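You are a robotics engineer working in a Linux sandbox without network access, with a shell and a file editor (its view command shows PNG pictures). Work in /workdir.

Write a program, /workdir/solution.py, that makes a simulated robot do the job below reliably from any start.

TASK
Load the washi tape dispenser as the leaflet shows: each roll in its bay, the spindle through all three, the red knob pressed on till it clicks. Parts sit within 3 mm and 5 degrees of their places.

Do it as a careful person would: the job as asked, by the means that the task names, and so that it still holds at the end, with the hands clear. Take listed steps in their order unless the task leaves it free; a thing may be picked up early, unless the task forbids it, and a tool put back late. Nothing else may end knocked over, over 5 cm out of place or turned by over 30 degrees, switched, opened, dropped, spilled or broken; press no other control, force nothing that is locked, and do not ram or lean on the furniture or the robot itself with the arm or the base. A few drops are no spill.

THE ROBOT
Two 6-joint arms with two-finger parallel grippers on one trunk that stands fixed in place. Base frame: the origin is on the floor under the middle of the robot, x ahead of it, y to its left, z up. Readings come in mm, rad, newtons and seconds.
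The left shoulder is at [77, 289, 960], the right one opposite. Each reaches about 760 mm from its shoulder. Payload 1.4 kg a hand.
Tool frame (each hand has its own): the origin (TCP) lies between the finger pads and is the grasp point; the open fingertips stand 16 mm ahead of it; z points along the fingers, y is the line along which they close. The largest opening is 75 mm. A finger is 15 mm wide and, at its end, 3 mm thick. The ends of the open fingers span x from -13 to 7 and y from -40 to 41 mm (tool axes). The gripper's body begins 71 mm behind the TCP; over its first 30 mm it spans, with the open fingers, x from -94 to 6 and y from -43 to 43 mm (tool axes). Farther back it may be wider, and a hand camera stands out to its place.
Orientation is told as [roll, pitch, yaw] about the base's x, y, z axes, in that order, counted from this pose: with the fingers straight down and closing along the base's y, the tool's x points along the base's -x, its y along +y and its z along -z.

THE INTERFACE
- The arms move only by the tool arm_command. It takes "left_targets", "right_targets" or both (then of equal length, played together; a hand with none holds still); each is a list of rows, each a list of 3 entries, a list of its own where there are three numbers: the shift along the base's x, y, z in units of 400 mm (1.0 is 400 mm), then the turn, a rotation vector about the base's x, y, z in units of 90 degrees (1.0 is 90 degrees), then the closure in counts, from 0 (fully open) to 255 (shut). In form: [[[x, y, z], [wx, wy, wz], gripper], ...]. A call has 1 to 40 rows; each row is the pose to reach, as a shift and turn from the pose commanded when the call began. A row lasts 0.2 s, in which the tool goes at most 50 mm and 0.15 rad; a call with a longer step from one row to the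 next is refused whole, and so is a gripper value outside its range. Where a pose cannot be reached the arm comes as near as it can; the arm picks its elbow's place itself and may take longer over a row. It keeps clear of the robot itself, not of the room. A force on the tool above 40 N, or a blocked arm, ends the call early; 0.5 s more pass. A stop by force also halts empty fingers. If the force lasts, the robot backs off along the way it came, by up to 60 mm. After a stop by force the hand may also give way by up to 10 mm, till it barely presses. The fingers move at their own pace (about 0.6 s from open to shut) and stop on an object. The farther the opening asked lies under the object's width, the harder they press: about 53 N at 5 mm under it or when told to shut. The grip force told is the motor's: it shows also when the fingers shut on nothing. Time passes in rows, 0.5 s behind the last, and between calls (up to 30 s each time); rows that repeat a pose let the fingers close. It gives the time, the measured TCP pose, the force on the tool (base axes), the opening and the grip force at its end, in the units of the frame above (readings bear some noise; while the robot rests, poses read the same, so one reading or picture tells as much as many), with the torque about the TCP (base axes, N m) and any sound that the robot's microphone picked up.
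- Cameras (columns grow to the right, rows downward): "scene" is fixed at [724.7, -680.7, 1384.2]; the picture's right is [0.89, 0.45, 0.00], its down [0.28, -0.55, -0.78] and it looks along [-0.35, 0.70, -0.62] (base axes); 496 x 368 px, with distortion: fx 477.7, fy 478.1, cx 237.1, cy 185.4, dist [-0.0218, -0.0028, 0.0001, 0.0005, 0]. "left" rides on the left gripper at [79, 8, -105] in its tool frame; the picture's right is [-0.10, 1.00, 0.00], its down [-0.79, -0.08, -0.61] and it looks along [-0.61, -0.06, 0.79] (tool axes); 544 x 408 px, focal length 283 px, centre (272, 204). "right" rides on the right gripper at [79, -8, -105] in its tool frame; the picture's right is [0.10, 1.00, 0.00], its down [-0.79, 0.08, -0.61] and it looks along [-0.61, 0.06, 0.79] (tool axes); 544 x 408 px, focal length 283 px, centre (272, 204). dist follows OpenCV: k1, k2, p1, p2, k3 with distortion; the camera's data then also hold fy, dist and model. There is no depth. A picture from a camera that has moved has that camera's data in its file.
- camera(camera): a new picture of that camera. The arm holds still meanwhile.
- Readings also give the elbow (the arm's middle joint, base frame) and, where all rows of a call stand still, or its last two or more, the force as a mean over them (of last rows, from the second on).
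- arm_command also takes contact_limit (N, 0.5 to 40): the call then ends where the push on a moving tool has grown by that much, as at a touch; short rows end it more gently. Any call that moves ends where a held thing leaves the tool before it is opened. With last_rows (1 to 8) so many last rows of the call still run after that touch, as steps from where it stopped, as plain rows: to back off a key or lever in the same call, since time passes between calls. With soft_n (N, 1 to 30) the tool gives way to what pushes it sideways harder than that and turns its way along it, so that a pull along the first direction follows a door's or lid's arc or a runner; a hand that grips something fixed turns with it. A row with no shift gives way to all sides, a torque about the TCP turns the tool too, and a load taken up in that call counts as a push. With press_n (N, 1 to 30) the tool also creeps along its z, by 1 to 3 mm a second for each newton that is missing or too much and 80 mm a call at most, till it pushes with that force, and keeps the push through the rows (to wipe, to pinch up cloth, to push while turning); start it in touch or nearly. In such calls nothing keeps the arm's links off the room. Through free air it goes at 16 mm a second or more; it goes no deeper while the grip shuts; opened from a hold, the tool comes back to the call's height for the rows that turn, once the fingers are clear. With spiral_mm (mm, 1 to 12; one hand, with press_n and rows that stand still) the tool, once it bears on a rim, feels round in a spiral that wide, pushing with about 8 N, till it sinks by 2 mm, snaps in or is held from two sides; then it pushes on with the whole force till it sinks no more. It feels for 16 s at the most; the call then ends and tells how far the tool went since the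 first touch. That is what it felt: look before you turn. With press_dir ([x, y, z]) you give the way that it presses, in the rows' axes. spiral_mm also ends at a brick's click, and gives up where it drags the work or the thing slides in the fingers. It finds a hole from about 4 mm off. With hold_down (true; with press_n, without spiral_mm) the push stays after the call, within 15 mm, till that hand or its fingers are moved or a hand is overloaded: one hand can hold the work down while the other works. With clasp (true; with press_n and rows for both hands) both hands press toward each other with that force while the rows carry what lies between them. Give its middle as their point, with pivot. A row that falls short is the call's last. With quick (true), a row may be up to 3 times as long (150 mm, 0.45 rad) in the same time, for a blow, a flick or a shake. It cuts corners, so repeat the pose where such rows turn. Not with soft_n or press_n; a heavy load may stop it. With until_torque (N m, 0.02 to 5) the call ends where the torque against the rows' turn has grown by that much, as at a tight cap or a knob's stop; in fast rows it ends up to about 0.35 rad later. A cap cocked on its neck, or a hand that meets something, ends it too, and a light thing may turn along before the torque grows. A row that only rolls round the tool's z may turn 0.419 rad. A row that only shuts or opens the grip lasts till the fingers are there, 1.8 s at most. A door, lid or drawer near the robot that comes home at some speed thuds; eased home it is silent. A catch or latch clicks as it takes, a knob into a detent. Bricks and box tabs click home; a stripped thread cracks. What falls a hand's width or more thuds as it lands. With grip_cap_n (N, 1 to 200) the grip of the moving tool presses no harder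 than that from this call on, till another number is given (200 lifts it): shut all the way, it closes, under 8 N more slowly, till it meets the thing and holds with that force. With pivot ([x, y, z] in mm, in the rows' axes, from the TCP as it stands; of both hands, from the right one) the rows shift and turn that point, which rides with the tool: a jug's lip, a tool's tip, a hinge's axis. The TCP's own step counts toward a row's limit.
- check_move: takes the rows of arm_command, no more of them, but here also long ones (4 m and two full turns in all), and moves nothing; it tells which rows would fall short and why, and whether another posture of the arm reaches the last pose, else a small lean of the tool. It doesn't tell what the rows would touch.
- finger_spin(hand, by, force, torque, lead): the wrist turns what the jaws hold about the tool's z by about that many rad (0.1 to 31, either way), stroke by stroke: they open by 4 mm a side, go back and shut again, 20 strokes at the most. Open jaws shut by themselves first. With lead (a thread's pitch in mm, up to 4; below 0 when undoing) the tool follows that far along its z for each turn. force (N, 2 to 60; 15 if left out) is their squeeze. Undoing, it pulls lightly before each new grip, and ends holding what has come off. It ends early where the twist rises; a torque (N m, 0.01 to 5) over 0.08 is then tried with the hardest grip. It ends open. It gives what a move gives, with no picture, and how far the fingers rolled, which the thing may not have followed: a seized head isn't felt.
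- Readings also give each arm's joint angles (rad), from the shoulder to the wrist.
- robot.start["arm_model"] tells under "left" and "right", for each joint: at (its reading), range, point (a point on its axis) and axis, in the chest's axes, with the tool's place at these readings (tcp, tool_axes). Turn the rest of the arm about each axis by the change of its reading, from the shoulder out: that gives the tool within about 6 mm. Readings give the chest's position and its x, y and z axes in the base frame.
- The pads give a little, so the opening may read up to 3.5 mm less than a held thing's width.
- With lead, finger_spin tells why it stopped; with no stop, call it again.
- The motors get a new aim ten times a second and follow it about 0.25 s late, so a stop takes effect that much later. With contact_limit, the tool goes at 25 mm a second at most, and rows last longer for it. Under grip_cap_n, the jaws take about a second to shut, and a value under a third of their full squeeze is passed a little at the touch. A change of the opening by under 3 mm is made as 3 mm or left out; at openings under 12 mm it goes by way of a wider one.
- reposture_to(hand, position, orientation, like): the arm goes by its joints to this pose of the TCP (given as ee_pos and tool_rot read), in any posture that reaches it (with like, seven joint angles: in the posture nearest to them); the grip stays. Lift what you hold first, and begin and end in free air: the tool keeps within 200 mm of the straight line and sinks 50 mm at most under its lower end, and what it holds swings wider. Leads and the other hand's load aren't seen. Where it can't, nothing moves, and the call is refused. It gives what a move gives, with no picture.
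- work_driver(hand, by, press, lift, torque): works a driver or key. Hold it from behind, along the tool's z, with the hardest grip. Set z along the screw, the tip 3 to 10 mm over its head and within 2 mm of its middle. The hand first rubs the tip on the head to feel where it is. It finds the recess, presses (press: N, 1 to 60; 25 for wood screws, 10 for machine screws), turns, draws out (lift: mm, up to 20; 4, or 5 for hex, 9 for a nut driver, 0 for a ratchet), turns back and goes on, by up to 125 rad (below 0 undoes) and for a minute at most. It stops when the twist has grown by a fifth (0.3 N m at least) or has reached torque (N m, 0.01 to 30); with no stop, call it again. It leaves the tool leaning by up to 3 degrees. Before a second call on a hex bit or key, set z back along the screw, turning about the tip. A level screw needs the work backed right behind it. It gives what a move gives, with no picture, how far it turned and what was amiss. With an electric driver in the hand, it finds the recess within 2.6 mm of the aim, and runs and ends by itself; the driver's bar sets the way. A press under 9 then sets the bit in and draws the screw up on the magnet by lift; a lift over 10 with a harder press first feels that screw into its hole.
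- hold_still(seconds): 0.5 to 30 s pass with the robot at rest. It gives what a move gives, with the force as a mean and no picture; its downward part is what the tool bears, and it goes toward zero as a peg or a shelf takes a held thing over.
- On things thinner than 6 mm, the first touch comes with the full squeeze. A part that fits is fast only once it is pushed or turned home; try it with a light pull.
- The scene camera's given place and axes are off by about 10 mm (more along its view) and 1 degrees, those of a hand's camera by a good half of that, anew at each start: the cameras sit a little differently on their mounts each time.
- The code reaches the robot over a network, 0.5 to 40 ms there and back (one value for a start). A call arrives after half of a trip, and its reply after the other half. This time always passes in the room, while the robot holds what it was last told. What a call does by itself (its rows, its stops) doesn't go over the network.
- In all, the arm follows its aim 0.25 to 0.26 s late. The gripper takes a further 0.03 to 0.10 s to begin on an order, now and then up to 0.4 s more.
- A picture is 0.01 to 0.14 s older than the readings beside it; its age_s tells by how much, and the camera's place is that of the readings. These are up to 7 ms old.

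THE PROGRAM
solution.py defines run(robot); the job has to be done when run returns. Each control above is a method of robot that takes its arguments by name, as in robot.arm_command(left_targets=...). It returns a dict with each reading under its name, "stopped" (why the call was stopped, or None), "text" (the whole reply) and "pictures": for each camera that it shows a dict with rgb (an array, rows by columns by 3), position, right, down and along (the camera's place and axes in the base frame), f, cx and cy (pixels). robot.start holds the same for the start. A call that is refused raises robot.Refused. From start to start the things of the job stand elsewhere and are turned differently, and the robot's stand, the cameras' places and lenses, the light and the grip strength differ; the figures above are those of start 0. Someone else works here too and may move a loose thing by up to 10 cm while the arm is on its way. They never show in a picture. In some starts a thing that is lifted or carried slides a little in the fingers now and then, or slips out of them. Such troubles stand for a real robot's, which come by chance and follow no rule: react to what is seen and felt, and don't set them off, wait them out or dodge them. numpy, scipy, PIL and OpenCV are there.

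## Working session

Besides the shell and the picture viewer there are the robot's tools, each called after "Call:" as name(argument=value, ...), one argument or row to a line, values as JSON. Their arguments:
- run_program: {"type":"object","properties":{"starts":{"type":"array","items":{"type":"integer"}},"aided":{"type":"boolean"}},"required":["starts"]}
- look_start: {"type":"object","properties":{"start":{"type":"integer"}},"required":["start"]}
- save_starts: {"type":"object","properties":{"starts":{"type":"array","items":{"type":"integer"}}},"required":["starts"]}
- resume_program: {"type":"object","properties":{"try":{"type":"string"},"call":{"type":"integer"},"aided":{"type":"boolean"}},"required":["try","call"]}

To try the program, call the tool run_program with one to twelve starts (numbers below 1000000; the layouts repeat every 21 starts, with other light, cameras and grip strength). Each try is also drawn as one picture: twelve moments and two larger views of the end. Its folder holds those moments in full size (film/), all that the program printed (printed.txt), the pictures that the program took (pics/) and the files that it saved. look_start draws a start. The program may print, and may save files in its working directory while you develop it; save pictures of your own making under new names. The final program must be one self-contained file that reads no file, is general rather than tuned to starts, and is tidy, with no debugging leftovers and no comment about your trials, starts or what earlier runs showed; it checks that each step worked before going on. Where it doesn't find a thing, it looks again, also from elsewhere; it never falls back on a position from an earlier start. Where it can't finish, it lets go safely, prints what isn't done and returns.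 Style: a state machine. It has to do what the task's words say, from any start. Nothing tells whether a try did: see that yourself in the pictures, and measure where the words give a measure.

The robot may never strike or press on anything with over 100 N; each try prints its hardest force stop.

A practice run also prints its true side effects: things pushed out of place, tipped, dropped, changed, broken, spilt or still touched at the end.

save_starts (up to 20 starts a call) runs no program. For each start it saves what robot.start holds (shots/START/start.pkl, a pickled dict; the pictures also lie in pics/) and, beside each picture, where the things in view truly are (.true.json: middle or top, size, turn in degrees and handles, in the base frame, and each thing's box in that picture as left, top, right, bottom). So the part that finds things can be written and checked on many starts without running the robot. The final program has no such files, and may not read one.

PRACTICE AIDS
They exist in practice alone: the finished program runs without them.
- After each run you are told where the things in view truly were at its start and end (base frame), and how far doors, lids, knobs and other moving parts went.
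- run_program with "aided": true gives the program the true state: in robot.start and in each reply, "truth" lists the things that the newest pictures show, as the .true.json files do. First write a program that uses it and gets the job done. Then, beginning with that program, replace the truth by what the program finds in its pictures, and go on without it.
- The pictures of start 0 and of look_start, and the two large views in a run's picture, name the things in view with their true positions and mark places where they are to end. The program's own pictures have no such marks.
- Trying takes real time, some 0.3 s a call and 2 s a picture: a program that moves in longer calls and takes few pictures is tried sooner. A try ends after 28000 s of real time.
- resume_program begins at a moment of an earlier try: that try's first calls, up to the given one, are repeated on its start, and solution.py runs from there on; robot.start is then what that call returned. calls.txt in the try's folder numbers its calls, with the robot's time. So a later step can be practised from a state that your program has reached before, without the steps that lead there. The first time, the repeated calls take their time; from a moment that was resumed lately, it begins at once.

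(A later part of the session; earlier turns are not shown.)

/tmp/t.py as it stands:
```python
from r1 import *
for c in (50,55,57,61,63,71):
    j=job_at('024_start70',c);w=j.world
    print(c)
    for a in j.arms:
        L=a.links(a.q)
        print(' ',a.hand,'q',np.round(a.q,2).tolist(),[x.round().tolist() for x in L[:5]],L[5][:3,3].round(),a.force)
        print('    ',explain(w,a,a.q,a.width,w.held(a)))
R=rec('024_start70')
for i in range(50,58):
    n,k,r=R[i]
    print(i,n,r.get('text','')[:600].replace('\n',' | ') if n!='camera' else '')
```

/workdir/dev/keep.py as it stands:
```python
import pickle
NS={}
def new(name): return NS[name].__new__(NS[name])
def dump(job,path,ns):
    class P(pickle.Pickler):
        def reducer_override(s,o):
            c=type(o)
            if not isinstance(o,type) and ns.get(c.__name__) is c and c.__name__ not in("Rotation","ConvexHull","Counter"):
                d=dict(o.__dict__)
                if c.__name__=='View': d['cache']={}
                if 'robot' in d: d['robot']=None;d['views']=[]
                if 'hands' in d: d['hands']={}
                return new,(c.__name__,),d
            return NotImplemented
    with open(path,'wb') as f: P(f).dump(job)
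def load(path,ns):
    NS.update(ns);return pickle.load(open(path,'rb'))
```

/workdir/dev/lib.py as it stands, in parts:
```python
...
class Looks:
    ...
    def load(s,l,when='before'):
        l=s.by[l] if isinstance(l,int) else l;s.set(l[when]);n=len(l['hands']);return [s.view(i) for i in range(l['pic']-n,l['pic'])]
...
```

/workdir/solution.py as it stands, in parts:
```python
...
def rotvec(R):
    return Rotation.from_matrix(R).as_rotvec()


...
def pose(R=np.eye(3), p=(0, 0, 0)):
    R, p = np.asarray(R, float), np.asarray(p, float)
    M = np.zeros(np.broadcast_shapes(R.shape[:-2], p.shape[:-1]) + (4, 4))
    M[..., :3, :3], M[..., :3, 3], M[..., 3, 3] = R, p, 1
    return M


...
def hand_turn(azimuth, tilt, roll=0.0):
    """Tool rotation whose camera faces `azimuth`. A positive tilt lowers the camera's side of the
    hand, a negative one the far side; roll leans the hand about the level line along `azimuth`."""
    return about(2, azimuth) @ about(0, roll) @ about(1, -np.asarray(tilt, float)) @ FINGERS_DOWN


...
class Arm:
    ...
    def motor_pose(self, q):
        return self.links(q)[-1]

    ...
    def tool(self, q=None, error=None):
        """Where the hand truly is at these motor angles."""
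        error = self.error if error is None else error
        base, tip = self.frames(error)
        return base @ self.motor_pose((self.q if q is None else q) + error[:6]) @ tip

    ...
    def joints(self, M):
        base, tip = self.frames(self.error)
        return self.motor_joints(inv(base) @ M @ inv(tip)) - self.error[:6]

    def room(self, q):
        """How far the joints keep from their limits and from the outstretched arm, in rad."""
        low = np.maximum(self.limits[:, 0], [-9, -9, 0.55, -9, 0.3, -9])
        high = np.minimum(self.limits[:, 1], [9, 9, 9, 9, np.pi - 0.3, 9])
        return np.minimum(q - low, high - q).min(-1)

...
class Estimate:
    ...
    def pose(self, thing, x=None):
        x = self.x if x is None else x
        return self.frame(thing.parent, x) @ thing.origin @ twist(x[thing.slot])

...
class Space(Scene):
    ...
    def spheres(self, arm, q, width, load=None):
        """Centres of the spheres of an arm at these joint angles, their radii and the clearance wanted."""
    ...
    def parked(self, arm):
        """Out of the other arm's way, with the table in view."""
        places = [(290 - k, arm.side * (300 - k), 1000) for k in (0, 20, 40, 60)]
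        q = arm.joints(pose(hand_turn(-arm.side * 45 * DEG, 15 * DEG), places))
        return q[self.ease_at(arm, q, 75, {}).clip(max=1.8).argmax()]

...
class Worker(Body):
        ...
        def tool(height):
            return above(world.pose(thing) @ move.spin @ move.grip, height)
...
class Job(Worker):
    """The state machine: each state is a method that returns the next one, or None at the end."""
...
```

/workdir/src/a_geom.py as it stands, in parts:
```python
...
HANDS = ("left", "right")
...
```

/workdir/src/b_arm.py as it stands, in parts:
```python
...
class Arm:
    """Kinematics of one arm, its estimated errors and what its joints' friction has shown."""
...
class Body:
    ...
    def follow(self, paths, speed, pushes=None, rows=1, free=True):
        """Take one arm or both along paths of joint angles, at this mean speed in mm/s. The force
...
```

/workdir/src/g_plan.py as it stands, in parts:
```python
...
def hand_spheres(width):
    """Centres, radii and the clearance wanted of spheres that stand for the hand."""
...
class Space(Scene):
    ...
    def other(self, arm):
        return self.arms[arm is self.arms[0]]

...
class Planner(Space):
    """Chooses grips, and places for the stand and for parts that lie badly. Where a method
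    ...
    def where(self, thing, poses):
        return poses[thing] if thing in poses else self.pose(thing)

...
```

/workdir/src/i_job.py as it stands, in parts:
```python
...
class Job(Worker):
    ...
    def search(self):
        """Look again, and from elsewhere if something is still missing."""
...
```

```bash
cd /workdir/dev && export OMP_NUM_THREADS=1 OPENBLAS_NUM_THREADS=1 && cp /tmp/t.py t.py && python t.py
```

```text
50
  left q [0.02, -0.16, 1.88, 1.3, 1.4, -0.83] [[38.0, 300.0, 1221.0], [47.0, 300.0, 1280.0], [289.0, 296.0, 1244.0], [298.0, 296.0, 1170.0], [356.0, 295.0, 1177.0]] [290. 299. 998.] [-0.4  0.1 -1.3]
     room 2.0 | hand[  84.    0. -112.]-trunk 9.8 at [ 209.  377. 1090.]| arms hand[-89. -66. -67.]-f1 14.0
  right q [0.65, 1.16, 0.74, 0.5, 1.33, -0.25] [[269.0, -142.0, 1065.0], [285.0, -130.0, 1122.0], [470.0, 9.0, 1042.0], [510.0, 39.0, 987.0], [544.0, 65.0, 1026.0]] [555. 110. 837.] [ 3.7  2.8 -6. ]
     room 1.6 | load-spindle 5.3 at [534.  77. 793.]| arms f1-hand[-89. -35. -67.] 14.0
55
  left q [0.02, -0.16, 1.88, 1.3, 1.4, -0.83] [[38.0, 300.0, 1221.0], [47.0, 300.0, 1280.0], [289.0, 296.0, 1244.0], [298.0, 296.0, 1170.0], [356.0, 295.0, 1177.0]] [290. 299. 998.] [-1.3  0.  -1.2]
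     room 2.0 | hand[  84.    0. -112.]-trunk 9.8 at [ 209.  377. 1090.]| arms hand[-89. -66. -67.]-end 11.6
  right q [0.74, 1.06, 1.06, 0.34, 1.16, -0.43] [[245.0, -132.0, 1090.0], [268.0, -111.0, 1141.0], [423.0, 30.0, 1015.0], [458.0, 61.0, 957.0], [491.0, 91.0, 994.0]] [478. 145. 809.] [ 1.1  1.5 -5.4]
     room 4.2 | load-table 3.4 at [484. 104. 772.]| arms end-hand[-89. -35. -67.] 11.6
57
  left q [0.02, -0.16, 1.88, 1.3, 1.4, -0.83] [[38.0, 300.0, 1221.0], [47.0, 300.0, 1280.0], [289.0, 296.0, 1244.0], [298.0, 296.0, 1170.0], [356.0, 295.0, 1177.0]] [290. 299. 998.] [-0.3 -0.4 -0.1]
     room 2.0 | hand[  84.    0. -112.]-trunk 9.8 at [ 209.  377. 1090.]| arms hand[-89.  13. -67.]-hand[-80.  29. -86.] 10.7
  right q [0.74, 1.01, 0.97, 0.47, 1.16, -0.44] [[240.0, -136.0, 1101.0], [258.0, -120.0, 1156.0], [424.0, 31.0, 1059.0], [459.0, 63.0, 1002.0], [492.0, 93.0, 1040.0]] [480. 148. 854.] [-2.5 -2.  -5.6]
     room 3.5 | elbow-trunk 5.3 at [ 231. -140. 1099.]| arms hand[-80.  29. -86.]-hand[-89.   7. -67.] 10.7
61
  left q [0.48, 0.09, 1.58, 1.18, 1.7, 0.19] [[98.0, 280.0, 1223.0], [103.0, 278.0, 1283.0], [320.0, 165.0, 1260.0], [339.0, 155.0, 1189.0], [388.0, 130.0, 1207.0]] [ 352.  163. 1018.] [-1.1  0.7 -0.7]
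     room 3.0 | hand[  84.    0. -112.]-trunk 12.0 at [ 230.  175. 1096.]| arms hand[-89. -66. -67.]-end 1.7
  right q [0.74, 1.01, 0.97, 0.46, 1.16, -0.44] [[240.0, -137.0, 1101.0], [258.0, -121.0, 1156.0], [424.0, 30.0, 1059.0], [460.0, 63.0, 1003.0], [492.0, 92.0, 1040.0]] [480. 148. 855.] [-0.7 -1.  -5.9]
     room 3.5 | elbow-trunk 5.3 at [ 231. -141. 1100.]| arms end-hand[-89. -35. -67.] 1.7
63
  left q [0.48, 0.09, 1.57, 1.18, 1.7, 0.19] [[99.0, 280.0, 1223.0], [103.0, 277.0, 1283.0], [320.0, 165.0, 1260.0], [339.0, 155.0, 1189.0], [388.0, 129.0, 1207.0]] [ 353.  163. 1018.] [-0.8  0.8 -0.9]
     room 3.0 | hand[  84.    0. -112.]-trunk 12.0 at [ 230.  175. 1096.]| arms hand[-89. -66. -67.]-end 1.7
  right q [0.74, 1.01, 0.97, 0.47, 1.16, -0.43] [[240.0, -137.0, 1101.0], [257.0, -121.0, 1157.0], [424.0, 31.0, 1061.0], [460.0, 63.0, 1004.0], [492.0, 92.0, 1042.0]] [480. 148. 856.] [ 1.6  1.3 -4.8]
     room 3.5 | elbow-trunk 5.3 at [ 231. -141. 1100.]| arms end-hand[-89. -35. -67.] 1.7
71
  left q [0.48, 0.09, 1.57, 1.18, 1.7, 0.19] [[99.0, 280.0, 1223.0], [104.0, 277.0, 1283.0], [320.0, 165.0, 1260.0], [339.0, 155.0, 1190.0], [389.0, 129.0, 1207.0]] [ 353.  163. 1018.] [-1.3  0.6 -0.5]
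     room 3.0 | hand[  84.    0. -112.]-trunk 12.1 at [ 231.  175. 1097.]| arms hand[-89. -66. -67.]-end 1.7
  right q [0.74, 1.01, 0.97, 0.47, 1.16, -0.44] [[240.0, -137.0, 1101.0], [258.0, -121.0, 1157.0], [425.0, 30.0, 1061.0], [460.0, 62.0, 1005.0], [493.0, 92.0, 1042.0]] [481. 148. 857.] [ 0.2 -0.4 -5.8]
     room 3.5 | elbow-trunk 5.3 at [ 231. -141. 1100.]| arms end-hand[-89. -35. -67.] 1.7
50 camera 
51 arm_command t: 105.9 | left_ee_pos: [290.2, 299.5, 998.3] | left_tool_rot: [-0.022, -0.211, -0.857] | left_wrist_force: [-0.8, 0.2, 0.3] | left_wrist_torque: [0.0, -0.04, 0.03] | left_gripper_width: 74.5 | left_finger_force: 0.0 | left_joint angles: [0.017, -0.159, 0.0, 1.88, 1.297, 1.398, -0.831] | left_elbow: [38.2, 300.1, 1221.1] | right_ee_pos: [476.3, 143.1, 828.8] | right_tool_rot: [0.026, -0.768, 1.309] | right_wrist_force: [3.4, 1.7, -5.9] | right_wrist_torque: [0.02, 0.28, 0.02] | right_gripper_width: 11.9 | right_finger_force: 52.9 | right_joint angles: [0.737, 1.033, 0.0, 1.011, 0.428, 1.162, -0.438] | right_elbow: [243.0, -1
52 camera 
53 camera 
54 arm_command t: 109.0 | left_ee_pos: [290.2, 299.5, 998.4] | left_tool_rot: [-0.022, -0.211, -0.857] | left_wrist_force: [-0.5, 0.1, -0.6] | left_wrist_torque: [0.0, 0.01, 0.01] | left_gripper_width: 74.5 | left_finger_force: 0.0 | left_joint angles: [0.017, -0.159, 0.0, 1.88, 1.297, 1.398, -0.831] | left_elbow: [38.2, 300.1, 1221.1] | right_ee_pos: [477.6, 146.0, 807.8] | right_tool_rot: [0.011, -0.787, 1.32] | right_wrist_force: [-1.7, -2.4, -4.1] | right_wrist_torque: [0.08, 0.21, 0.03] | right_gripper_width: 11.9 | right_finger_force: 52.9 | right_joint angles: [0.738, 1.056, 0.0, 1.063, 0.33, 1.162, -0.436] | right_elbow: [245.1, -1
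55 arm_command t: 110.7 | left_ee_pos: [290.2, 299.5, 998.4] | left_tool_rot: [-0.022, -0.211, -0.857] | left_wrist_force: [-1.3, 0.0, -1.2] | left_wrist_torque: [-0.03, 0.0, 0.0] | left_gripper_width: 74.5 | left_finger_force: 0.0 | left_joint angles: [0.017, -0.159, 0.0, 1.88, 1.297, 1.398, -0.831] | left_elbow: [38.2, 300.1, 1221.1] | right_ee_pos: [477.6, 145.2, 808.6] | right_tool_rot: [0.016, -0.784, 1.313] | right_wrist_force: [1.1, 1.5, -5.4] | right_wrist_torque: [-0.01, 0.3, 0.02] | right_gripper_width: 11.9 | right_finger_force: 53.2 | right_joint angles: [0.737, 1.058, 0.0, 1.058, 0.34, 1.162, -0.435] | right_elbow: [245.1, -13
56 arm_command t: 112.9 | left_ee_pos: [290.3, 299.5, 998.4] | left_tool_rot: [-0.022, -0.211, -0.857] | left_wrist_force: [-0.2, 0.6, 0.1] | left_mean force: [-0.64, 0.09, -0.25] | left_wrist_torque: [0.02, -0.01, 0.0] | left_gripper_width: 74.5 | left_finger_force: 0.0 | left_joint angles: [0.017, -0.159, 0.0, 1.88, 1.297, 1.398, -0.831] | left_elbow: [38.2, 300.1, 1221.1] | right_ee_pos: [477.5, 146.0, 808.6] | right_tool_rot: [0.014, -0.785, 1.316] | right_wrist_force: [0.8, 0.3, -5.8] | right_mean force: [0.14, 0.05, -5.39] | right_wrist_torque: [0.02, 0.29, -0.01] | right_gripper_width: 11.9 | right_finger_force: 53.0 | right_joint ang
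57 arm_command t: 115.0 | left_ee_pos: [290.3, 299.5, 998.4] | left_tool_rot: [-0.022, -0.211, -0.857] | left_wrist_force: [-0.3, -0.4, -0.1] | left_wrist_torque: [0.0, 0.02, -0.03] | left_gripper_width: 74.5 | left_finger_force: 0.0 | left_joint angles: [0.017, -0.159, 0.0, 1.88, 1.297, 1.398, -0.831] | left_elbow: [38.2, 300.1, 1221.1] | right_ee_pos: [479.8, 148.1, 854.2] | right_tool_rot: [0.007, -0.792, 1.321] | right_wrist_force: [-2.5, -2.0, -5.6] | right_wrist_torque: [0.03, 0.23, -0.01] | right_gripper_width: 11.9 | right_finger_force: 53.2 | right_joint angles: [0.737, 1.007, 0.0, 0.972, 0.463, 1.161, -0.436] | right_elbow: [240.
```

```bash
cd /workdir && grep -h "TEXT" runs/0[12]*/log.txt | grep -v "024_start70" | sed 's/.*TEXT//' | sed 's/row [0-9]*//g; s/[0-9.]* mm and [0-9.]* rad//' | cut -c1-170 | sort | uniq -c | sort -rn | head -20; grep -l "would meet" runs/*/log.txt runs/*/calls.txt 2>/dev/null | head; cat dev/rec.py dev/k.py; cd dev; cat > t.py <<'E'
from lib import *
np.set_printoptions(precision=1,suppress=True,linewidth=220)
F=pickle.load(open('/workdir/runs/024_start70/follow.pkl','rb'))
F=[f for f in F if f[0]=='follow' and f[1]=='right']
for f in F[3:14]:
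    print('move',(f[3]-f[2])*1e3,'miss',(f[3]-f[4])*1e3,'way',f[5].astype(int),'bias',f[6]*1e3,'fr',f[7]*1e3,round(f[8]),f[10],f[11])
E
python t.py
```

```text
     42  ['stops so far: 1']
     27  ['heard: snap']
     25  ['stops so far: 2']
     15  ['right hand out of reach, approached as far as the arm can:  (: the arm would meet the other arm; short by )']
      4  ['stops so far: 1', 'stopped in  (left hand): the arm was blocked; the commanded pose is now the measured one']
      4  ['stopped in  (right hand): the held thing left the tool; the commanded pose is now the measured one']
      3  ['stopped in  (left hand): the held thing left the tool; the commanded pose is now the measured one']
      2  ["left joints allow a turn about the tool's z of: [1.745, -2.269]", "right joints allow a turn about the tool's z of: [1.047, -3.142]", 'heard: snap']
      1  ['the right forearm leant on something, up to 7 N']
      1  ['stops so far: 2', 'stopped in  (right hand): the arm was blocked (hand on something outside); the commanded pose is now the measured one']
      1  ['stops so far: 1', 'stopped in  (right hand): the arm was blocked; the commanded pose is now the measured one']
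      1  ['stopped in  (right hand): the force on the tool passed its limit at 40 N (the readings are from after the stop); the commanded pose is now the measured one']
      1  ['stopped in  (left hand): the arm was blocked (hand on the other arm); the commanded pose is now the measured one']
      1  ['left hand out of reach, approached as far as the arm can:  (: the arm would meet the other arm; short by )']
      1  ['heard: snap', 'stops so far: 2', 'stopped in  (left hand): the arm was blocked; the commanded pose is now the measured one']
      1  ['heard: snap', 'stops so far: 1']
      1  ['heard: snap', 'stops so far: 1', 'stopped in  (left hand): the arm was blocked; the commanded pose is now the measured one']
      1  ["left joints allow a turn about the tool's z of: [1.92, -2.094]", "right joints allow a turn about the tool's z of: [1.047, -3.142]", 'heard: snap']
      1  ["left joints allow a turn about the tool's z of: [1.92, -2.094]", "right joints allow a turn about the tool's z of: [0.873, -3.142]", 'heard: snap']
      1  ["left joints allow a turn about the tool's z of: [1.745, -2.269]", "right joints allow a turn about the tool's z of: [0.873, -3.316]", 'heard: snap']
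runs/024_start65/log.txt
runs/024_start70/log.txt


class _Rec:
    def __init__(s,robot):
        import pickle
        s._r=robot;s.start=robot.start;s.Refused=robot.Refused;s._f=open('rec.pkl','wb');s._p=pickle;s._put('start',{},robot.start)
    def _put(s,n,k,r):
        if n=='camera': r={**r,'pictures':{c:{a:b for a,b in p.items() if a!='rgb'} for c,p in r['pictures'].items()}}
        s._p.dump((n,k,r),s._f);s._f.flush()
    def __getattr__(s,n):
        def call(**k):
            STATE['calls']+=1;STATE['pics']+=n=='camera'
            try: r=getattr(s._r,n)(**k)
            except s.Refused as e: s._put(n,k,('refused',str(e)));raise
            extra=[l for l in r['text'].split('\n') if not l.startswith(('t:','left_','right_','left joints','right joints','chest','stops so far'))] if n!='camera' else []
            if extra: say('TEXT',extra)
            s._put(n,k,r);return r
        return call
_run=run
def run(robot):
    import pickle,time
    t0=time.process_time()
    try: _run(_Rec(robot))
    finally: pickle.dump(LOG,open('follow.pkl','wb'));say('end cpu %.0f pics %d'%(time.process_time()-t0,STATE['pics']))
STATE['keep']=1
move [ -621.1   154.6   -87.4   537.4  -526.4 -1128.9] miss [-1.1  0.7  3.8 -9.8  2.5 -3.8] way [-1  1 -1  1 -1 -1] bias [-0.  0.  0. -0. -0. -0.] fr [ 3.8 12.1 10.9 10.9  5.8  5.5] 192 True [0. 0. 0.]
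move [  643.2  1322.8 -1148.2  -749.7   -51.5   523. ] miss [-0.4  6.   6.2 -6.7 -1.5 -4. ] way [ 1  1 -1 -1 -1  1] bias [-0.  0.  0. -0.  0. -0.] fr [ 3.9 12.1 10.5  9.9  5.6  5.9] 508 True [0. 0. 0.]
move [   2.4   33.1   66.  -101.    -2.2   -1.8] miss [  0.4  -6.6  17.1 -10.9  -0.4   1.5] way [ 1  1  1 -1 -1 -1] bias [-0.1  0.9  1.  -1.  -0.2 -0.6] fr [ 3.9 12.7  9.9 10.6  5.7  5.5] 33 True [0. 0. 0.]
move [ -0.3  17.5  67.1 -87.8  -2.3   1.8] miss [ 1.6  2.6 -2.9  2.7  1.   0.5] way [ 0  1  1 -1 -1  1] bias [ 0.  -0.6  3.7 -2.6 -0.2 -0.1] fr [ 3.9 12.1 11.6 11.7  5.8  5.4] 25 True [0. 0. 0.]
move [0. 0. 0. 0. 0. 0.] miss [ 0.8 -1.8  6.8  2.5  0.  -0.4] way [0 0 0 0 0 0] bias [ 0.   0.1  2.8 -1.8  0.1  0. ] fr [ 3.9 12.3 11.3 11.4  5.7  5.4] 0 False [0.  0.  5.8]
move [ -0.7 -50.  -81.5 131.7  -0.5  -0.5] miss [ 0.8 -5.6  4.7  9.8  2.   2.9] way [-1 -1 -1  1  0 -1] bias [ 0.   0.1  1.2 -0.7  0.   0. ] fr [ 3.9 12.3 11.3 11.4  5.7  5.4] 45 True [0.  0.  5.8]
move [  89.6 -135.4  274.7  -66.5 -161.5 -187.4] miss [ 0.2 -5.9  3.   6.9  6.4 -1.4] way [ 1 -1  1 -1 -1 -1] bias [ 0.  -0.3  0.5  0.4  0.   0.2] fr [ 3.9 12.9 10.8 12.4  5.7  5.1] 85 True [0.  0.  5.8]
move [ -1.9  35.2  48.9 -90.8   0.2   1.6] miss [-3.8 10.   0.5  5.4  0.4 -0.6] way [-1  1  1 -1  0  1] bias [ 0.1 -1.2  0.8  1.4  1.1 -0.1] fr [ 3.9 13.5 11.1 11.7  5.   5.3] 28 True [0.  0.  5.8]
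move [-3.8 10.   0.5  5.4  0.4 -0.6] miss [-2.8 11.2  3.2 -1.7 -0.1 -3.5] way [-1  1  1  1  0 -1] bias [ 0.  -1.   0.7  1.2  0.9 -0.1] fr [ 3.9 13.5 11.1 11.7  5.   5.3] 8 True [0.  0.  5.8]
move [0. 0. 0. 0. 0. 0.] miss [-1.2 -1.4  2.   0.6 -0.2  0.8] way [0 0 0 0 0 0] bias [ 0.  -1.   0.7  1.2  0.9 -0.1] fr [ 3.9 13.5 11.1 11.7  5.   5.3] 0 False [0.  0.  5.8]
move [ -1.1 -56.7 -73.6 130.7  -0.8  -0.9] miss [-1.2 -7.6 13.9  2.6 -1.  -0.8] way [-1 -1 -1  1 -1 -1] bias [ 0.  -0.4  0.3  0.5  0.4 -0.1] fr [ 3.9 13.5 11.1 11.7  5.   5.3] 45 True [0.  0.  5.8]
```

```bash
cd /workdir && cp solution.py /tmp/sol_024.py && cat > dev/cm.py <<'E'

def run(robot):
    import pickle,time
    job=Job(robot);w=job.world;L,R=job.arms
    def check(paths):
        rows={}
        for arm,q in paths.items():
            M,now=arm.motor_pose(np.array(q)),arm.motor_pose(arm.aim)
            shifts,turns=(M[:,:3,3]-now[:3,3])/400,rotvec(M[:,:3,:3]@now[:3,:3].T)/(np.pi/2)
            rows[arm.hand+'_targets']=[[s,t,arm.closure] for s,t in zip(shifts.tolist(),turns.tolist())]
        t=time.time();r=robot.check_move(**rows);print('time',time.time()-t,{k:v for k,v in r.items() if k!='pictures'});return r
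    qr=np.array([0.74,1.01,0.97,0.47,1.16,-0.44]);ql0=np.array([0.02,-0.16,1.88,1.3,1.4,-0.83]);ql=np.array([0.48,0.09,1.58,1.18,1.7,0.19])
    pl=[*np.linspace(L.q,ql0,5)[1:],*[ql0]*6,*[ql0+(ql-ql0)*t for t in np.linspace(.5,1.3,17)]]
    pr=[*[R.q]*4,*np.linspace(R.q,qr,7)[1:],*[qr]*17]
    check({L:pl,R:pr})
    check({L:[ql0]})
    check({L:np.linspace(L.q,L.joints(pose(hand_turn(0,0),(60,60,900))),20)})
    check({L:[L.joints(pose(hand_turn(0,0),(60,60,900)))]})
    print(robot.hold_still(seconds=.5)['t'])
E
(cat src/*.py; cat dev/cm.py) > solution.py
```

```text
(no output)
```

Call:
run_program(
  starts=[0],
)

```text
start 0: the program ran to its end; ended at 1 s after 5 calls; force stops 0; side effects: none; picture: runs/025_start0/film.png
truly, at the start (base frame, mm): dispenser stand middle [545.0, -85.0, 772.0], turned -52.0 degrees; teal washi roll middle [451.0, 3.0, 750.0], turned -26.0 degrees; pink washi roll middle [401.0, 122.0, 748.0], turned 96.0 degrees; yellow washi roll middle [342.0, -7.0, 753.0], turned 59.0 degrees; spindle middle [544.0, -234.0, 764.0], turned -43.0 degrees; red end knob middle [421.0, -163.0, 749.0], turned 37.0 degrees; spindle rest middle [549.0, -238.0, 752.0], turned -43.0 degrees; dispenser leaflet middle [652.0, 58.0, 880.0], turned -45.0 degrees; red-wheeled roller middle [700.0, -361.0, 767.0], turned 105.0 degrees
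truly, at the end (base frame, mm): dispenser stand middle [545.0, -85.0, 772.0], turned -52.0 degrees; teal washi roll middle [451.0, 3.0, 750.0], turned -26.0 degrees; pink washi roll middle [401.0, 122.0, 748.0], turned 96.0 degrees; yellow washi roll middle [342.0, -7.0, 753.0], turned 59.0 degrees; spindle middle [544.0, -234.0, 764.0], turned -43.0 degrees; red end knob middle [421.0, -163.0, 749.0], turned 37.0 degrees; spindle rest middle [549.0, -238.0, 752.0], turned -43.0 degrees; dispenser leaflet middle [652.0, 58.0, 880.0], turned -45.0 degrees; red-wheeled roller middle [700.0, -361.0, 767.0], turned 105.0 degrees
time 0.5316565036773682 {'stopped': None, 'text': 'left hand would fall short: row 24, 25, 26, 27 (row 24: the arm would meet the other arm; short by 9.0 mm and 0.035 rad; another posture of the arm reaches the last pose)', 'left hand would fall short': 'row 24, 25, 26, 27 (row 24: the arm would meet the other arm; short by 9.0 mm and 0.035 rad; another posture of the arm reaches the last pose)'}
time 0.14345312118530273 {'stopped': None, 'text': 'every row is in reach', 'every row is in reach': ''}
time 0.2070021629333496 {'stopped': None, 'text': 'every row is in reach', 'every row is in reach': ''}
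time 0.16315722465515137 {'stopped': None, 'text': 'every row is in reach', 'every row is in reach': ''}
1.2
```

```bash
cd /workdir && cat > dev/cm.py <<'E'

def run(robot):
    import pickle,time,re
    job=Job(robot);w=job.world;L,R=job.arms;rng=np.random.default_rng(int(L.q.sum()*1e4));out=[]
    def check(paths):
        rows={}
        for arm,q in paths.items():
            M,now=arm.motor_pose(np.array(q)),arm.motor_pose(arm.aim)
            shifts,turns=(M[:,:3,3]-now[:3,3])/400,rotvec(M[:,:3,:3]@now[:3,:3].T)/(np.pi/2)
            rows[arm.hand+'_targets']=[[s,t,arm.closure] for s,t in zip(shifts.tolist(),turns.tolist())]
        try: return robot.check_move(**rows)['text']
        except robot.Refused as e: return 'refused '+str(e)
    def rnd(arm,lo,hi):
        while True:
            p=rng.uniform(lo,hi)*[1,arm.side,1]
            q=arm.joints(pose(hand_turn(rng.uniform(-2.4,2.4),rng.uniform(-.4,1.2),rng.uniform(-.7,.7)),p))
            if arm.room(q)>.15: return q
    def apart(a,qa,b,qb):
        c,r,_=w.spheres(a,qa,75);t,s,_=w.spheres(b,qb[None],75)
        return np.array([(cdist(x,t[0])-s-r[:,None]).min() for x in c])
    for n in range(260):
        a,b=(L,R) if n%2 else (R,L)
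        while True:
            qb=rnd(b,(300,-180,780),(580,200,950));qa=rnd(a,(280,-100,780),(560,250,1050));q0=w.parked(a)
            P=np.linspace(q0,qa,120);d=apart(a,P,b,qb)
            if d[0]>110 and d.min()<0 and (a.room(P)>.1).all(): break
        i,j=np.argmax(d<85),np.argmax(d<0)
        fine=np.linspace(P[i],P[j],26)
        pa=[*np.linspace(a.q,q0,3)[1:],*[q0]*6,*np.linspace(q0,P[i],7)[1:],*fine];pb=[*[b.q]*2,*np.linspace(b.q,qb,7)[1:],*[qb]*32]
        out.append(('arms',a.hand,np.array(pa),np.array(pb),check({a:pa,b:pb})))
    for n in range(200):
        a,b=(L,R) if n%2 else (R,L)
        while True:
            q0=rnd(a,(330,-50,750),(400,330,950));M=a.tool(q0)
            P=a.joints(pose(p=np.outer(np.arange(30)*-9,[1,0,0]))@M)
            if (a.room(P[:20])>.05).all(): break
        qb=w.parked(b)
        pa=[*[a.q]*3,*np.linspace(a.q,q0,8)[1:],*P];pb=[*np.linspace(b.q,qb,4)[1:],*[qb]*37]
        out.append(('body',a.hand,np.array(pa),np.array(pb),check({a:pa,b:pb})))
    pickle.dump((robot.start,out),open('cm.pkl','wb'))
E
(cat src/*.py; cat dev/cm.py) > solution.py
```

```text
(no output)
```

Call:
run_program(
  starts=[0],
)

```text
start 0: the program ran to its end; ended at 28 s after 460 calls; force stops 0; side effects: none; picture: runs/026_start0/film.png
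truly, at the start (base frame, mm): dispenser stand middle [545.0, -85.0, 772.0], turned -52.0 degrees; teal washi roll middle [451.0, 3.0, 750.0], turned -26.0 degrees; pink washi roll middle [401.0, 122.0, 748.0], turned 96.0 degrees; yellow washi roll middle [342.0, -7.0, 753.0], turned 59.0 degrees; spindle middle [544.0, -234.0, 764.0], turned -43.0 degrees; red end knob middle [421.0, -163.0, 749.0], turned 37.0 degrees; spindle rest middle [549.0, -238.0, 752.0], turned -43.0 degrees; dispenser leaflet middle [652.0, 58.0, 880.0], turned -45.0 degrees; red-wheeled roller middle [700.0, -361.0, 767.0], turned 105.0 degrees
truly, at the end (base frame, mm): dispenser stand middle [545.0, -85.0, 772.0], turned -52.0 degrees; teal washi roll middle [451.0, 3.0, 750.0], turned -26.0 degrees; pink washi roll middle [401.0, 122.0, 748.0], turned 96.0 degrees; yellow washi roll middle [342.0, -7.0, 753.0], turned 59.0 degrees; spindle middle [544.0, -234.0, 764.0], turned -43.0 degrees; red end knob middle [421.0, -163.0, 749.0], turned 37.0 degrees; spindle rest middle [549.0, -238.0, 752.0], turned -43.0 degrees; dispenser leaflet middle [652.0, 58.0, 880.0], turned -45.0 degrees; red-wheeled roller middle [700.0, -361.0, 767.0], turned 105.0 degrees
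```

```bash
cd /workdir/dev && export OMP_NUM_THREADS=1 OPENBLAS_NUM_THREADS=1 && cat > cm2.py <<'E'
from r1 import *
import re
st,out=pickle.load(open('/workdir/runs/026_start0/cm.pkl','rb'))
arms={h:Arm(st,h) for h in HANDS};w=Planner(list(arms.values()))
def nm(i,n): return 'hand%s'%hand_spheres(75)[i,:3].round() if i<len(hand_spheres(75)) else ['wrist','motor','elbow','end','f1','f2','f3','heel'][i-len(hand_spheres(75))]
B={'arms':[],'body':[]};why=Counter()
for kind,h,pa,pb,t in out:
    a=arms[h];b=w.other(a)
    m=re.search(h+r' hand would fall short: row ([\d, ]+)\(row (\d+): ([^;)]*)',t)
    why[kind,m.group(3) if m else t[:40]]+=1
    if m and 'meet' in m.group(3): B[kind].append((a,b,pa,pb,int(m.group(2))-1,m.group(3)))
    elif not m and 'every' in t: B[kind].append((a,b,pa,pb,None,''))
if __name__=='__main__':
  for k,v in why.items(): print(k,v)
  rows=[]
  for a,b,pa,pb,i,y in B['arms']:
    if i is None or 'other' not in y: continue
    c,r,_=w.spheres(a,pa[i:i+1],75);t,s,_=w.spheres(b,pb[i:i+1],75);D=cdist(c[0],t[0])-s-r[:,None];u,v=np.unravel_index(D.argmin(),D.shape)
    rows.append((D.min(),i,nm(u,0),nm(v,0)))
  rows.sort(reverse=True)
  print(np.percentile([r[0] for r in rows],[0,10,25,50,75,90,97,100]))
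  for r in rows[:30]: print('%.0f'%r[0],*r[1:])
  print()
  for a,b,pa,pb,i,y in B['body'][:60]:
    if i is None: continue
    c,r,_=w.spheres(a,pa[i:i+1],75);c=c[0];f=np.maximum(c[:,0]-125,c[:,2]-1000)-r;u=f.argmin()
    print(a.hand,i,y[-12:],'%.0f'%f[u],nm(u,0),c[u].round(),a.tool(pa[i])[:3,3].round(),pa[i].round(2))
E
python cm2.py
```

```text
('arms', 'every row is in reach') 186
('arms', 'the arm would meet the other arm') 74
('body', 'joint 6 at its end (1 is at the shoulder') 6
('body', "the arm would meet the robot's body") 171
('body', 'every row is in reach') 22
('body', 'joint 4 at its end (1 is at the shoulder') 1
[-3.7 -1.9 -0.5  3.4  6.7  9.7 13.1 22.2]
22 34 hand[-89. -66. -67.] f1
14 35 hand[-89.  40. -67.] motor
13 36 hand[-48.  59. -38.] motor
13 34 hand[-20.  38.  -2.] motor
13 33 hand[-89. -66. -67.] end
12 34 hand[-89.  40. -67.] motor
12 35 hand[-35. -38. -21.] motor
10 35 hand[-89.  66. -67.] end
10 35 hand[-89.  66. -67.] end
9 36 hand[-89. -66. -67.] end
9 36 hand[-89.  40. -67.] motor
9 36 hand[-89. -66. -67.] end
9 37 motor end
9 37 hand[-89. -66. -67.] end
8 37 hand[-21. -48. -21.] motor
8 37 hand[-48. -59. -38.] motor
7 36 hand[-89. -66. -67.] motor
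7 37 hand[ -9. -53. -32.] end
7 37 end motor
6 37 hand[-48. -59. -38.] end
6 37 hand[-89. -66. -67.] end
6 37 hand[-35.  48. -21.] end
6 36 hand[-89.  66. -67.] end
6 38 hand[-89. -66. -67.] f1
6 37 hand[-89. -13. -67.] motor
6 36 motor end
5 37 hand[-89.  66. -67.] motor
5 37 hand[-89.  40. -67.] motor
5 36 hand[  7. -62. -55.] motor
4 37 hand[-35.  48. -21.] motor

left 28 robot's body 15 f1 [ 178.  116. 1057.] [231. 144. 766.] [ 1.   0.3  2.5  0.2  1.9 -0.3]
right 31 robot's body -22 hand[  1.  66. -67.] [ 109. -292.  916.] [ 193. -317.  881.] [ 0.7 -0.6  2.8  0.9  2.  -0.7]
left 31 robot's body 28 hand[  1.  66. -67.] [159. 253. 907.] [198. 234. 823.] [0.3 0.1 2.5 0.9 1.7 1.3]
right 29 robot's body -22 hand[  84.    0. -112.] [ 124. -260.  944.] [ 221. -250.  844.] [0.8 0.  2.5 0.7 2.1 0.1]
left 22 robot's body -22 hand[  84.    0. -112.] [110. 253. 999.] [234. 228. 938.] [ 0.4 -0.6  2.5  0.8  1.6  0.2]
right 29 robot's body -23 hand[-89.  66. -67.] [  90. -239.  983.] [ 185. -293.  913.] [ 0.7 -0.2  2.4  1.4  1.8 -1.5]
left 36 robot's body -51 hand[  84.    0. -112.] [ 95.  28. 921.] [162. -30. 813.] [1.  0.3 2.3 0.2 1.2 1. ]
right 24 robot's body -22 hand[  84.    0. -112.] [ 124. -220.  871.] [ 216. -138.  805.] [ 0.8 -0.1  2.7  0.1  1.5  0.1]
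left 24 robot's body 19 hand[  1. -66. -67.] [150. 291. 890.] [229. 266. 845.] [-0.5 -0.1  2.7  0.8  0.6 -1.7]
right 27 robot's body -8 hand[-89.  66. -67.] [ 123. -166.  909.] [ 214. -212.  829.] [ 0.8  0.1  2.4  0.9  1.6 -1.4]
left 28 robot's body 20 hand[  1.  66. -67.] [151. 200. 839.] [219. 169. 782.] [0.2 0.1 2.8 0.1 1.2 1.6]
right 31 robot's body 17 hand[  1. -66. -67.] [ 148. -171.  905.] [ 202. -179.  828.] [0.6 0.  2.5 0.9 1.6 2. ]
left 17 robot's body 30 hand[  84.    0. -112.] [176. -25. 842.] [299. -22. 774.] [1.1 0.8 1.5 0.8 2.1 0.8]
right 27 robot's body 23 hand[  1. -66. -67.] [ 154. -223.  905.] [ 199. -174.  839.] [ 0.3 -0.   2.5  0.7  1.3  1.3]
left 22 robot's body 28 hand[  84.    0. -112.] [174.  99. 844.] [251.   4. 775.] [1.  0.4 2.2 0.1 1.6 0.1]
right 24 robot's body -41 hand[-89. -66. -67.] [  90. -351.  914.] [ 207. -311.  876.] [-0.2 -1.1  2.8  1.   1.8  1.8]
right 36 robot's body -113 hand[  84.    0. -112.] [ -1.  23. 908.] [137.   4. 926.] [1.7 0.5 1.7 1.5 2.5 2.1]
left 28 robot's body 16 hand[  84.    0. -112.] [162. 135. 892.] [224. 214. 794.] [ 0.4 -0.1  2.7  0.4  1.7  1.3]
right 21 robot's body 5 hand[  84.    0. -112.] [ 151. -139.  764.] [ 270. -212.  757.] [0.9 0.6 2.3 0.5 2.5 1.3]
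left 28 robot's body -7 hand[  84.    0. -112.] [139. 235. 936.] [223. 263. 828.] [-0.3 -0.3  2.8  0.4  1.2  0.6]
right 22 robot's body 7 wrist [ 174.   42. 1000.] [232.  37. 838.] [ 1.2  0.4  2.   0.4  1.9 -0.1]
left 29 robot's body 21 hand[-89.  66. -67.] [152. 399. 883.] [219. 328. 798.] [-0.4  0.2  2.5  0.8  1.6  1.5]
right 33 robot's body -24 hand[  84.    0. -112.] [ 122. -263.  917.] [ 186. -160.  847.] [ 0.5 -0.3  2.7  0.5  1.2 -0.2]
left 24 robot's body -13 hand[  84.    0. -112.] [133. 307. 935.] [207. 241. 836.] [-0.2  0.1  2.5  0.7  1.  -0.2]
right 28 robot's body -39 hand[  84.    0. -112.] [ 107. -265.  873.] [ 175. -213.  761.] [0.1 0.3 2.7 0.2 1.2 0.1]
left 24 robot's body 38 hand[  84.    0. -112.] [184. 179. 833.] [264. 260. 752.] [0.3 0.4 2.5 0.4 2.  0.9]
left 15 robot's body 24 end [ 191.  148. 1012.] [308.  30. 833.] [ 0.9  0.1  2.6 -0.5  1.8  0.7]
right 23 robot's body 19 hand[  1.  66. -67.] [ 150. -325.  875.] [ 214. -290.  815.] [-0.3 -0.1  2.6  0.8  1.  -1.9]
left 21 robot's body 20 f1 [ 187.  148. 1049.] [295. -14. 824.] [ 0.9  0.3  2.6 -0.8  1.6  0.5]
right 26 robot's body -20 wrist [ 147. -377. 1014.] [ 242. -328.  879.] [-0.7 -0.8  2.9  0.5  1.1  0.5]
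left 24 robot's body -1 hand[  84.    0. -112.] [145. 124. 775.] [218.   7. 755.] [ 0.9  0.5  2.7 -0.8  1.2  0.3]
right 28 robot's body 4 hand[  84.    0. -112.] [150. -70. 903.] [ 238. -139.  819.] [ 0.8 -0.2  2.8  0.2  1.8  1.7]
left 27 robot's body 22 hand[  84.    0. -112.] [168. 121. 837.] [196.  -5. 783.] [ 0.8  0.5  2.3 -0.   0.9  0.1]
right 37 robot's body -53 hand[  84.    0. -112.] [  39. -150.  968.] [ 132. -228.  899.] [ 1.  -0.2  2.4  1.3  2.   1.4]
left 33 robot's body -33 hand[-89.  66. -67.] [ 98. 362. 967.] [182. 317. 878.] [-0.2 -0.5  2.6  1.1  1.8  1.7]
right 22 robot's body -12 f1 [ 152. -133. 1030.] [244. -61. 753.] [ 1.1  0.4  2.7 -0.5  1.7 -0.5]
left 31 robot's body -54 hand[  84.    0. -112.] [ 92.  85. 940.] [183. 149. 856.] [0.9 0.  2.3 1.  1.9 1.4]
right 28 robot's body 30 hand[ 7. 40. 16.] [155.  25. 809.] [193.   5. 805.] [0.9 0.6 1.8 0.8 1.1 0. ]
left 36 robot's body -40 hand[  84.    0. -112.] [106. 338. 955.] [161. 246. 865.] [-0.1 -0.1  2.5  1.   1.1 -0.6]
right 37 robot's body -55 hand[  7. -48. -22.] [ 70.  -5. 941.] [ 90.  44. 948.] [ 1.3 -0.2  2.3  0.5  1.5  1.6]
left 26 robot's body -24 end [143.  33. 995.] [243. -30. 788.] [ 1.3  0.4  2.3 -0.2  2.  -0.2]
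right 27 robot's body 21 hand[  84.    0. -112.] [ 167. -392.  852.] [ 230. -308.  760.] [-0.2  0.4  2.5  0.5  1.2 -0.8]
left 19 robot's body 28 hand[  84.    0. -112.] [174. 400. 811.] [265. 305. 762.] [-0.4  0.3  2.6  0.2  0.9 -0.9]
right 27 robot's body -46 hand[  84.    0. -112.] [ 100. -375.  878.] [ 210. -329.  803.] [-0.6  0.   2.7  0.5  1.  -0.6]
left 24 robot's body 34 hand[  84.    0. -112.] [180. 219. 839.] [266. 306. 770.] [0.2 0.2 2.5 0.3 2.1 0.8]
right 35 robot's body -18 hand[  1.  66. -67.] [ 113. -257.  956.] [ 142. -329.  902.] [ 0.3 -0.2  2.5  1.2  1.8 -0.3]
left 19 robot's body 32 hand[  84.    0. -112.] [178.  62. 853.] [315.  88. 847.] [1.  0.2 2.3 0.3 2.4 1. ]
right 26 robot's body 28 hand[  84.    0. -112.] [ 174. -241.  817.] [ 253. -137.  766.] [ 0.5  0.2  2.8 -0.3  1.3 -0.2]
left 32 robot's body -34 hand[  84.    0. -112.] [112.  41. 944.] [199.  69. 838.] [ 0.9 -0.   2.5  0.5  1.6  1.4]
right 30 robot's body -39 hand[  84.    0. -112.] [107. -58. 885.] [160. -41. 756.] [0.9 0.5 2.3 0.3 1.2 1. ]
left 23 robot's body 26 hand[  84.    0. -112.] [172. 159. 854.] [226. 284. 819.] [0.5 0.4 2.3 1.  2.2 1.5]
right 27 robot's body 19 hand[  7. -40.  16.] [ 144. -187.  764.] [ 187. -187.  758.] [0.3 0.5 2.4 0.7 1.4 1.6]
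left 31 robot's body -28 hand[  1. -66. -67.] [103. 260. 966.] [196. 260. 948.] [ 1.1 -0.9  2.6  1.1  2.1 -0.6]
left 26 robot's body 22 hand[  1. -66. -67.] [153. 133. 823.] [216. 132. 752.] [ 0.7  0.3  2.6  0.1  1.3 -0.5]
right 29 robot's body -14 hand[  84.    0. -112.] [ 132. -162.  908.] [ 181. -250.  811.] [0.5 0.3 2.4 0.9 1.9 1. ]
```

```bash
cd /workdir/dev && export OMP_NUM_THREADS=1 OPENBLAS_NUM_THREADS=1 && cat > t.py <<'E'
from cm2 import *
from scipy.optimize import minimize
S=[(a,pa[i],*[x for x in w.spheres(a,pa[i:i+1],75)[:2]]) for a,b,pa,pb,i,y in B['body'] if i is not None and i>10]
C=np.array([s[2][0] for s in S]);r=S[0][3]
def model(p):
    lo=np.hypot((C[...,0]-p[0]).clip(min=0),(C[...,2]-p[1]).clip(min=0))+np.minimum(np.maximum(C[...,0]-p[0],C[...,2]-p[1]),0)
    hi=np.maximum(C[...,0]-p[2],C[...,2]-p[3])
    return np.minimum(lo,hi)-r
def cost(p):
    d=model(p).min(1);return np.where(d>0,8*d,-d).mean()
best=min((minimize(cost,x,method='Nelder-Mead') for x in ([150,900,100,1000],[150,870,60,1050],[160,880,120,980])),key=lambda m:m.fun);print(best.x,best.fun)
D=model(best.x);d=D.min(1);print(np.percentile(d,[0,10,25,50,75,90,97,100]))
for k in np.argsort(-d)[:14]: u=D[k].argmin();print(S[k][0].hand,'%.0f'%d[k],nm(u,0),C[k,u].round(),S[k][1].round(2))
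L,R=arms['left'],arms['right']
qr=np.array([0.74,1.01,0.97,0.47,1.16,-0.44]);ql0=np.array([0.02,-0.16,1.88,1.3,1.4,-0.83]);ql=np.array([0.48,0.09,1.58,1.18,1.7,0.19])
for t in (1,1.1,1.15):
    c,r,_=w.spheres(L,(ql0+(ql-ql0)*t)[None],75);u,s,_=w.spheres(R,qr[None],75);D=cdist(c[0],u[0])-s-r[:,None];print(t,D.min())
E
python t.py; grep -n "would meet" ../runs/024_start65/log.txt; grep -v "^ *[0-9]*     " ../runs/024_start65/log.txt | cut -c1-220 | sed -n 8,48p
```

```text
[ 160.8  864.3   91.9 1049.4] 19.015564053267354
[-130.2  -36.7  -15.8   -7.6   -2.7    0.     3.7   22.1]
left 22 hand[  84.    0. -112.] [135. 255. 930.] [ 0.5 -0.2  2.5  0.7  2.2  0.4]
left 20 hand[  84.    0. -112.] [133. 307. 935.] [-0.2  0.1  2.5  0.7  1.  -0.2]
right 13 hand[  1. -66. -67.] [ 111. -206.  983.] [ 0.4 -0.7  2.5  1.1  1.5  1.9]
right 10 hand[ 7. 40. 16.] [ 155. -292.  874.] [ 0.1 -0.6  2.6  1.1  1.4 -1.4]
right 4 hand[-89.  40. -67.] [169.  43. 871.] [ 1.1  0.7  1.7  1.   1.4 -1.2]
right 4 hand[  84.    0. -112.] [186.   3. 821.] [0.9 0.7 1.8 1.2 2.1 1.9]
left 3 hand[  84.    0. -112.] [185. -53. 828.] [1.  0.7 1.8 0.7 2.1 1.5]
left 3 hand[-89. -66. -67.] [ 100.  228. 1020.] [ 0.1 -0.6  2.5  1.4  1.2 -1.7]
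left 2 hand[  84.    0. -112.] [184. 179. 833.] [0.3 0.4 2.5 0.4 2.  0.9]
left 2 hand[  84.    0. -112.] [184.  47. 797.] [ 0.8  0.5  2.6 -0.6  1.9  1.1]
left 1 hand[  7. -40.  16.] [162.  46. 836.] [ 0.9  0.5  1.9  0.9  1.2 -0.2]
left 1 hand[ 7. 40. 16.] [162.  25. 802.] [0.8 0.6 1.9 0.8 1.2 1.6]
right 0 hand[-35.  48. -21.] [161. -27. 857.] [ 1.1  0.4  2.   0.8  1.6 -0.6]
left 0 hand[  84.    0. -112.] [ 113.  295. 1011.] [ 0.6 -0.5  2.4  1.   1.5 -0.2]
1 21.713887371558613
1.1 13.569340389980383
1.15 10.99899606980938
17: 11 TEXT ["left hand out of reach, approached as far as the arm can: row 22 (row 22: the arm would meet the robot's body; short by 7.0 mm and 0.07 rad)"]
18: 12 TROUBLE left hand out of reach, approached as far as the arm can: row 22 (row 22: the arm would meet the robot's body; short by 7.0 mm and 0.07 rad)
  9 find knob 0.80 [640.  28. 744.] [ 0.  0. -1.]; 0.61 [634.  30. 749.] [ 0.1 -1.   0. ]; 0.61 [634.  30. 749.] [ 0.4 -0.9  0. ]; 0.63 [633.  24. 749.] [ 0.8 -0.6  0. ]; 0.60 [638.  24. 749.] [0. 1. 0.];
  9 == STATE choose
  9 CHECKPOINT choose
  9 world sta(510,127,735|-50) tea(271,116,745|-18) pin(432,59,743|143) yel(361,148,748|161) spi(571,-88,759|132) kno(643,27,744|-178) table 735.1
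  9 goal [500. 120.] -50 [] now -1.4 then -1.4
  9 == STATE fetch teal left 2.1 load
  9 CHECKPOINT fetch
  9 go right 1 2.0
 10 go left 1 2.0
 11 TEXT ["left hand out of reach, approached as far as the arm can: row 22 (row 22: the arm would meet the robot's body; short by 7.0 mm and 0.07 rad)"]
 12 TROUBLE left hand out of reach, approached as far as the arm can: row 22 (row 22: the arm would meet the robot's body; short by 7.0 mm and 0.07 rad)
 12 == STATE recover
 12 CHECKPOINT recover
 13   glide left 0 miss 1.8 [0.1 0.1 1.6]
 13 == STATE search
 13 CHECKPOINT search
 15 go left 1 2.0
 17 go right 1 2.0
 19 judge stand [7.1 6.6 7.6 6.4]
 19 judge teal [8.1 5.6]
 19 judge pink [7.  6.3 6.5 6.1]
 19 judge yellow [8.  5.7]
 19 judge spindle [4.8 8.4 5.2]
 19 judge knob [7.6 8.6 7.9]
 19 == STATE choose
 19 CHECKPOINT choose
 19 world sta(512,127,737|-50) tea(273,117,747|-26) pin(433,60,745|152) yel(362,148,750|147) spi(573,-87,761|132) kno(645,28,746|-173) table 737.5
 19 goal [500. 120.] -50 [] now -1.4 then -1.4
 19 == STATE fetch teal left 2.1 load
 19 CHECKPOINT fetch
 19 go right 1 2.0
 20 go left 1 2.0
 24   glide left 0 miss 2.2 [ 0.7 -2.1  0. ]
 25   glide left 1 miss 2.4 [-1.6  1.8  0.2]
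 26   glide left 2 miss 2.7 [ 0.9 -2.5  0. ]
 27   glide left 3 miss 0.7 [ 0.   0.  -0.7]
 28 TROUBLE the teal isn't where it was expected
 28 == STATE recover
 28 CHECKPOINT recover
 29   glide left 0 miss 0.4 [-0.3 -0.2  0.2]
 29 == STATE search
```

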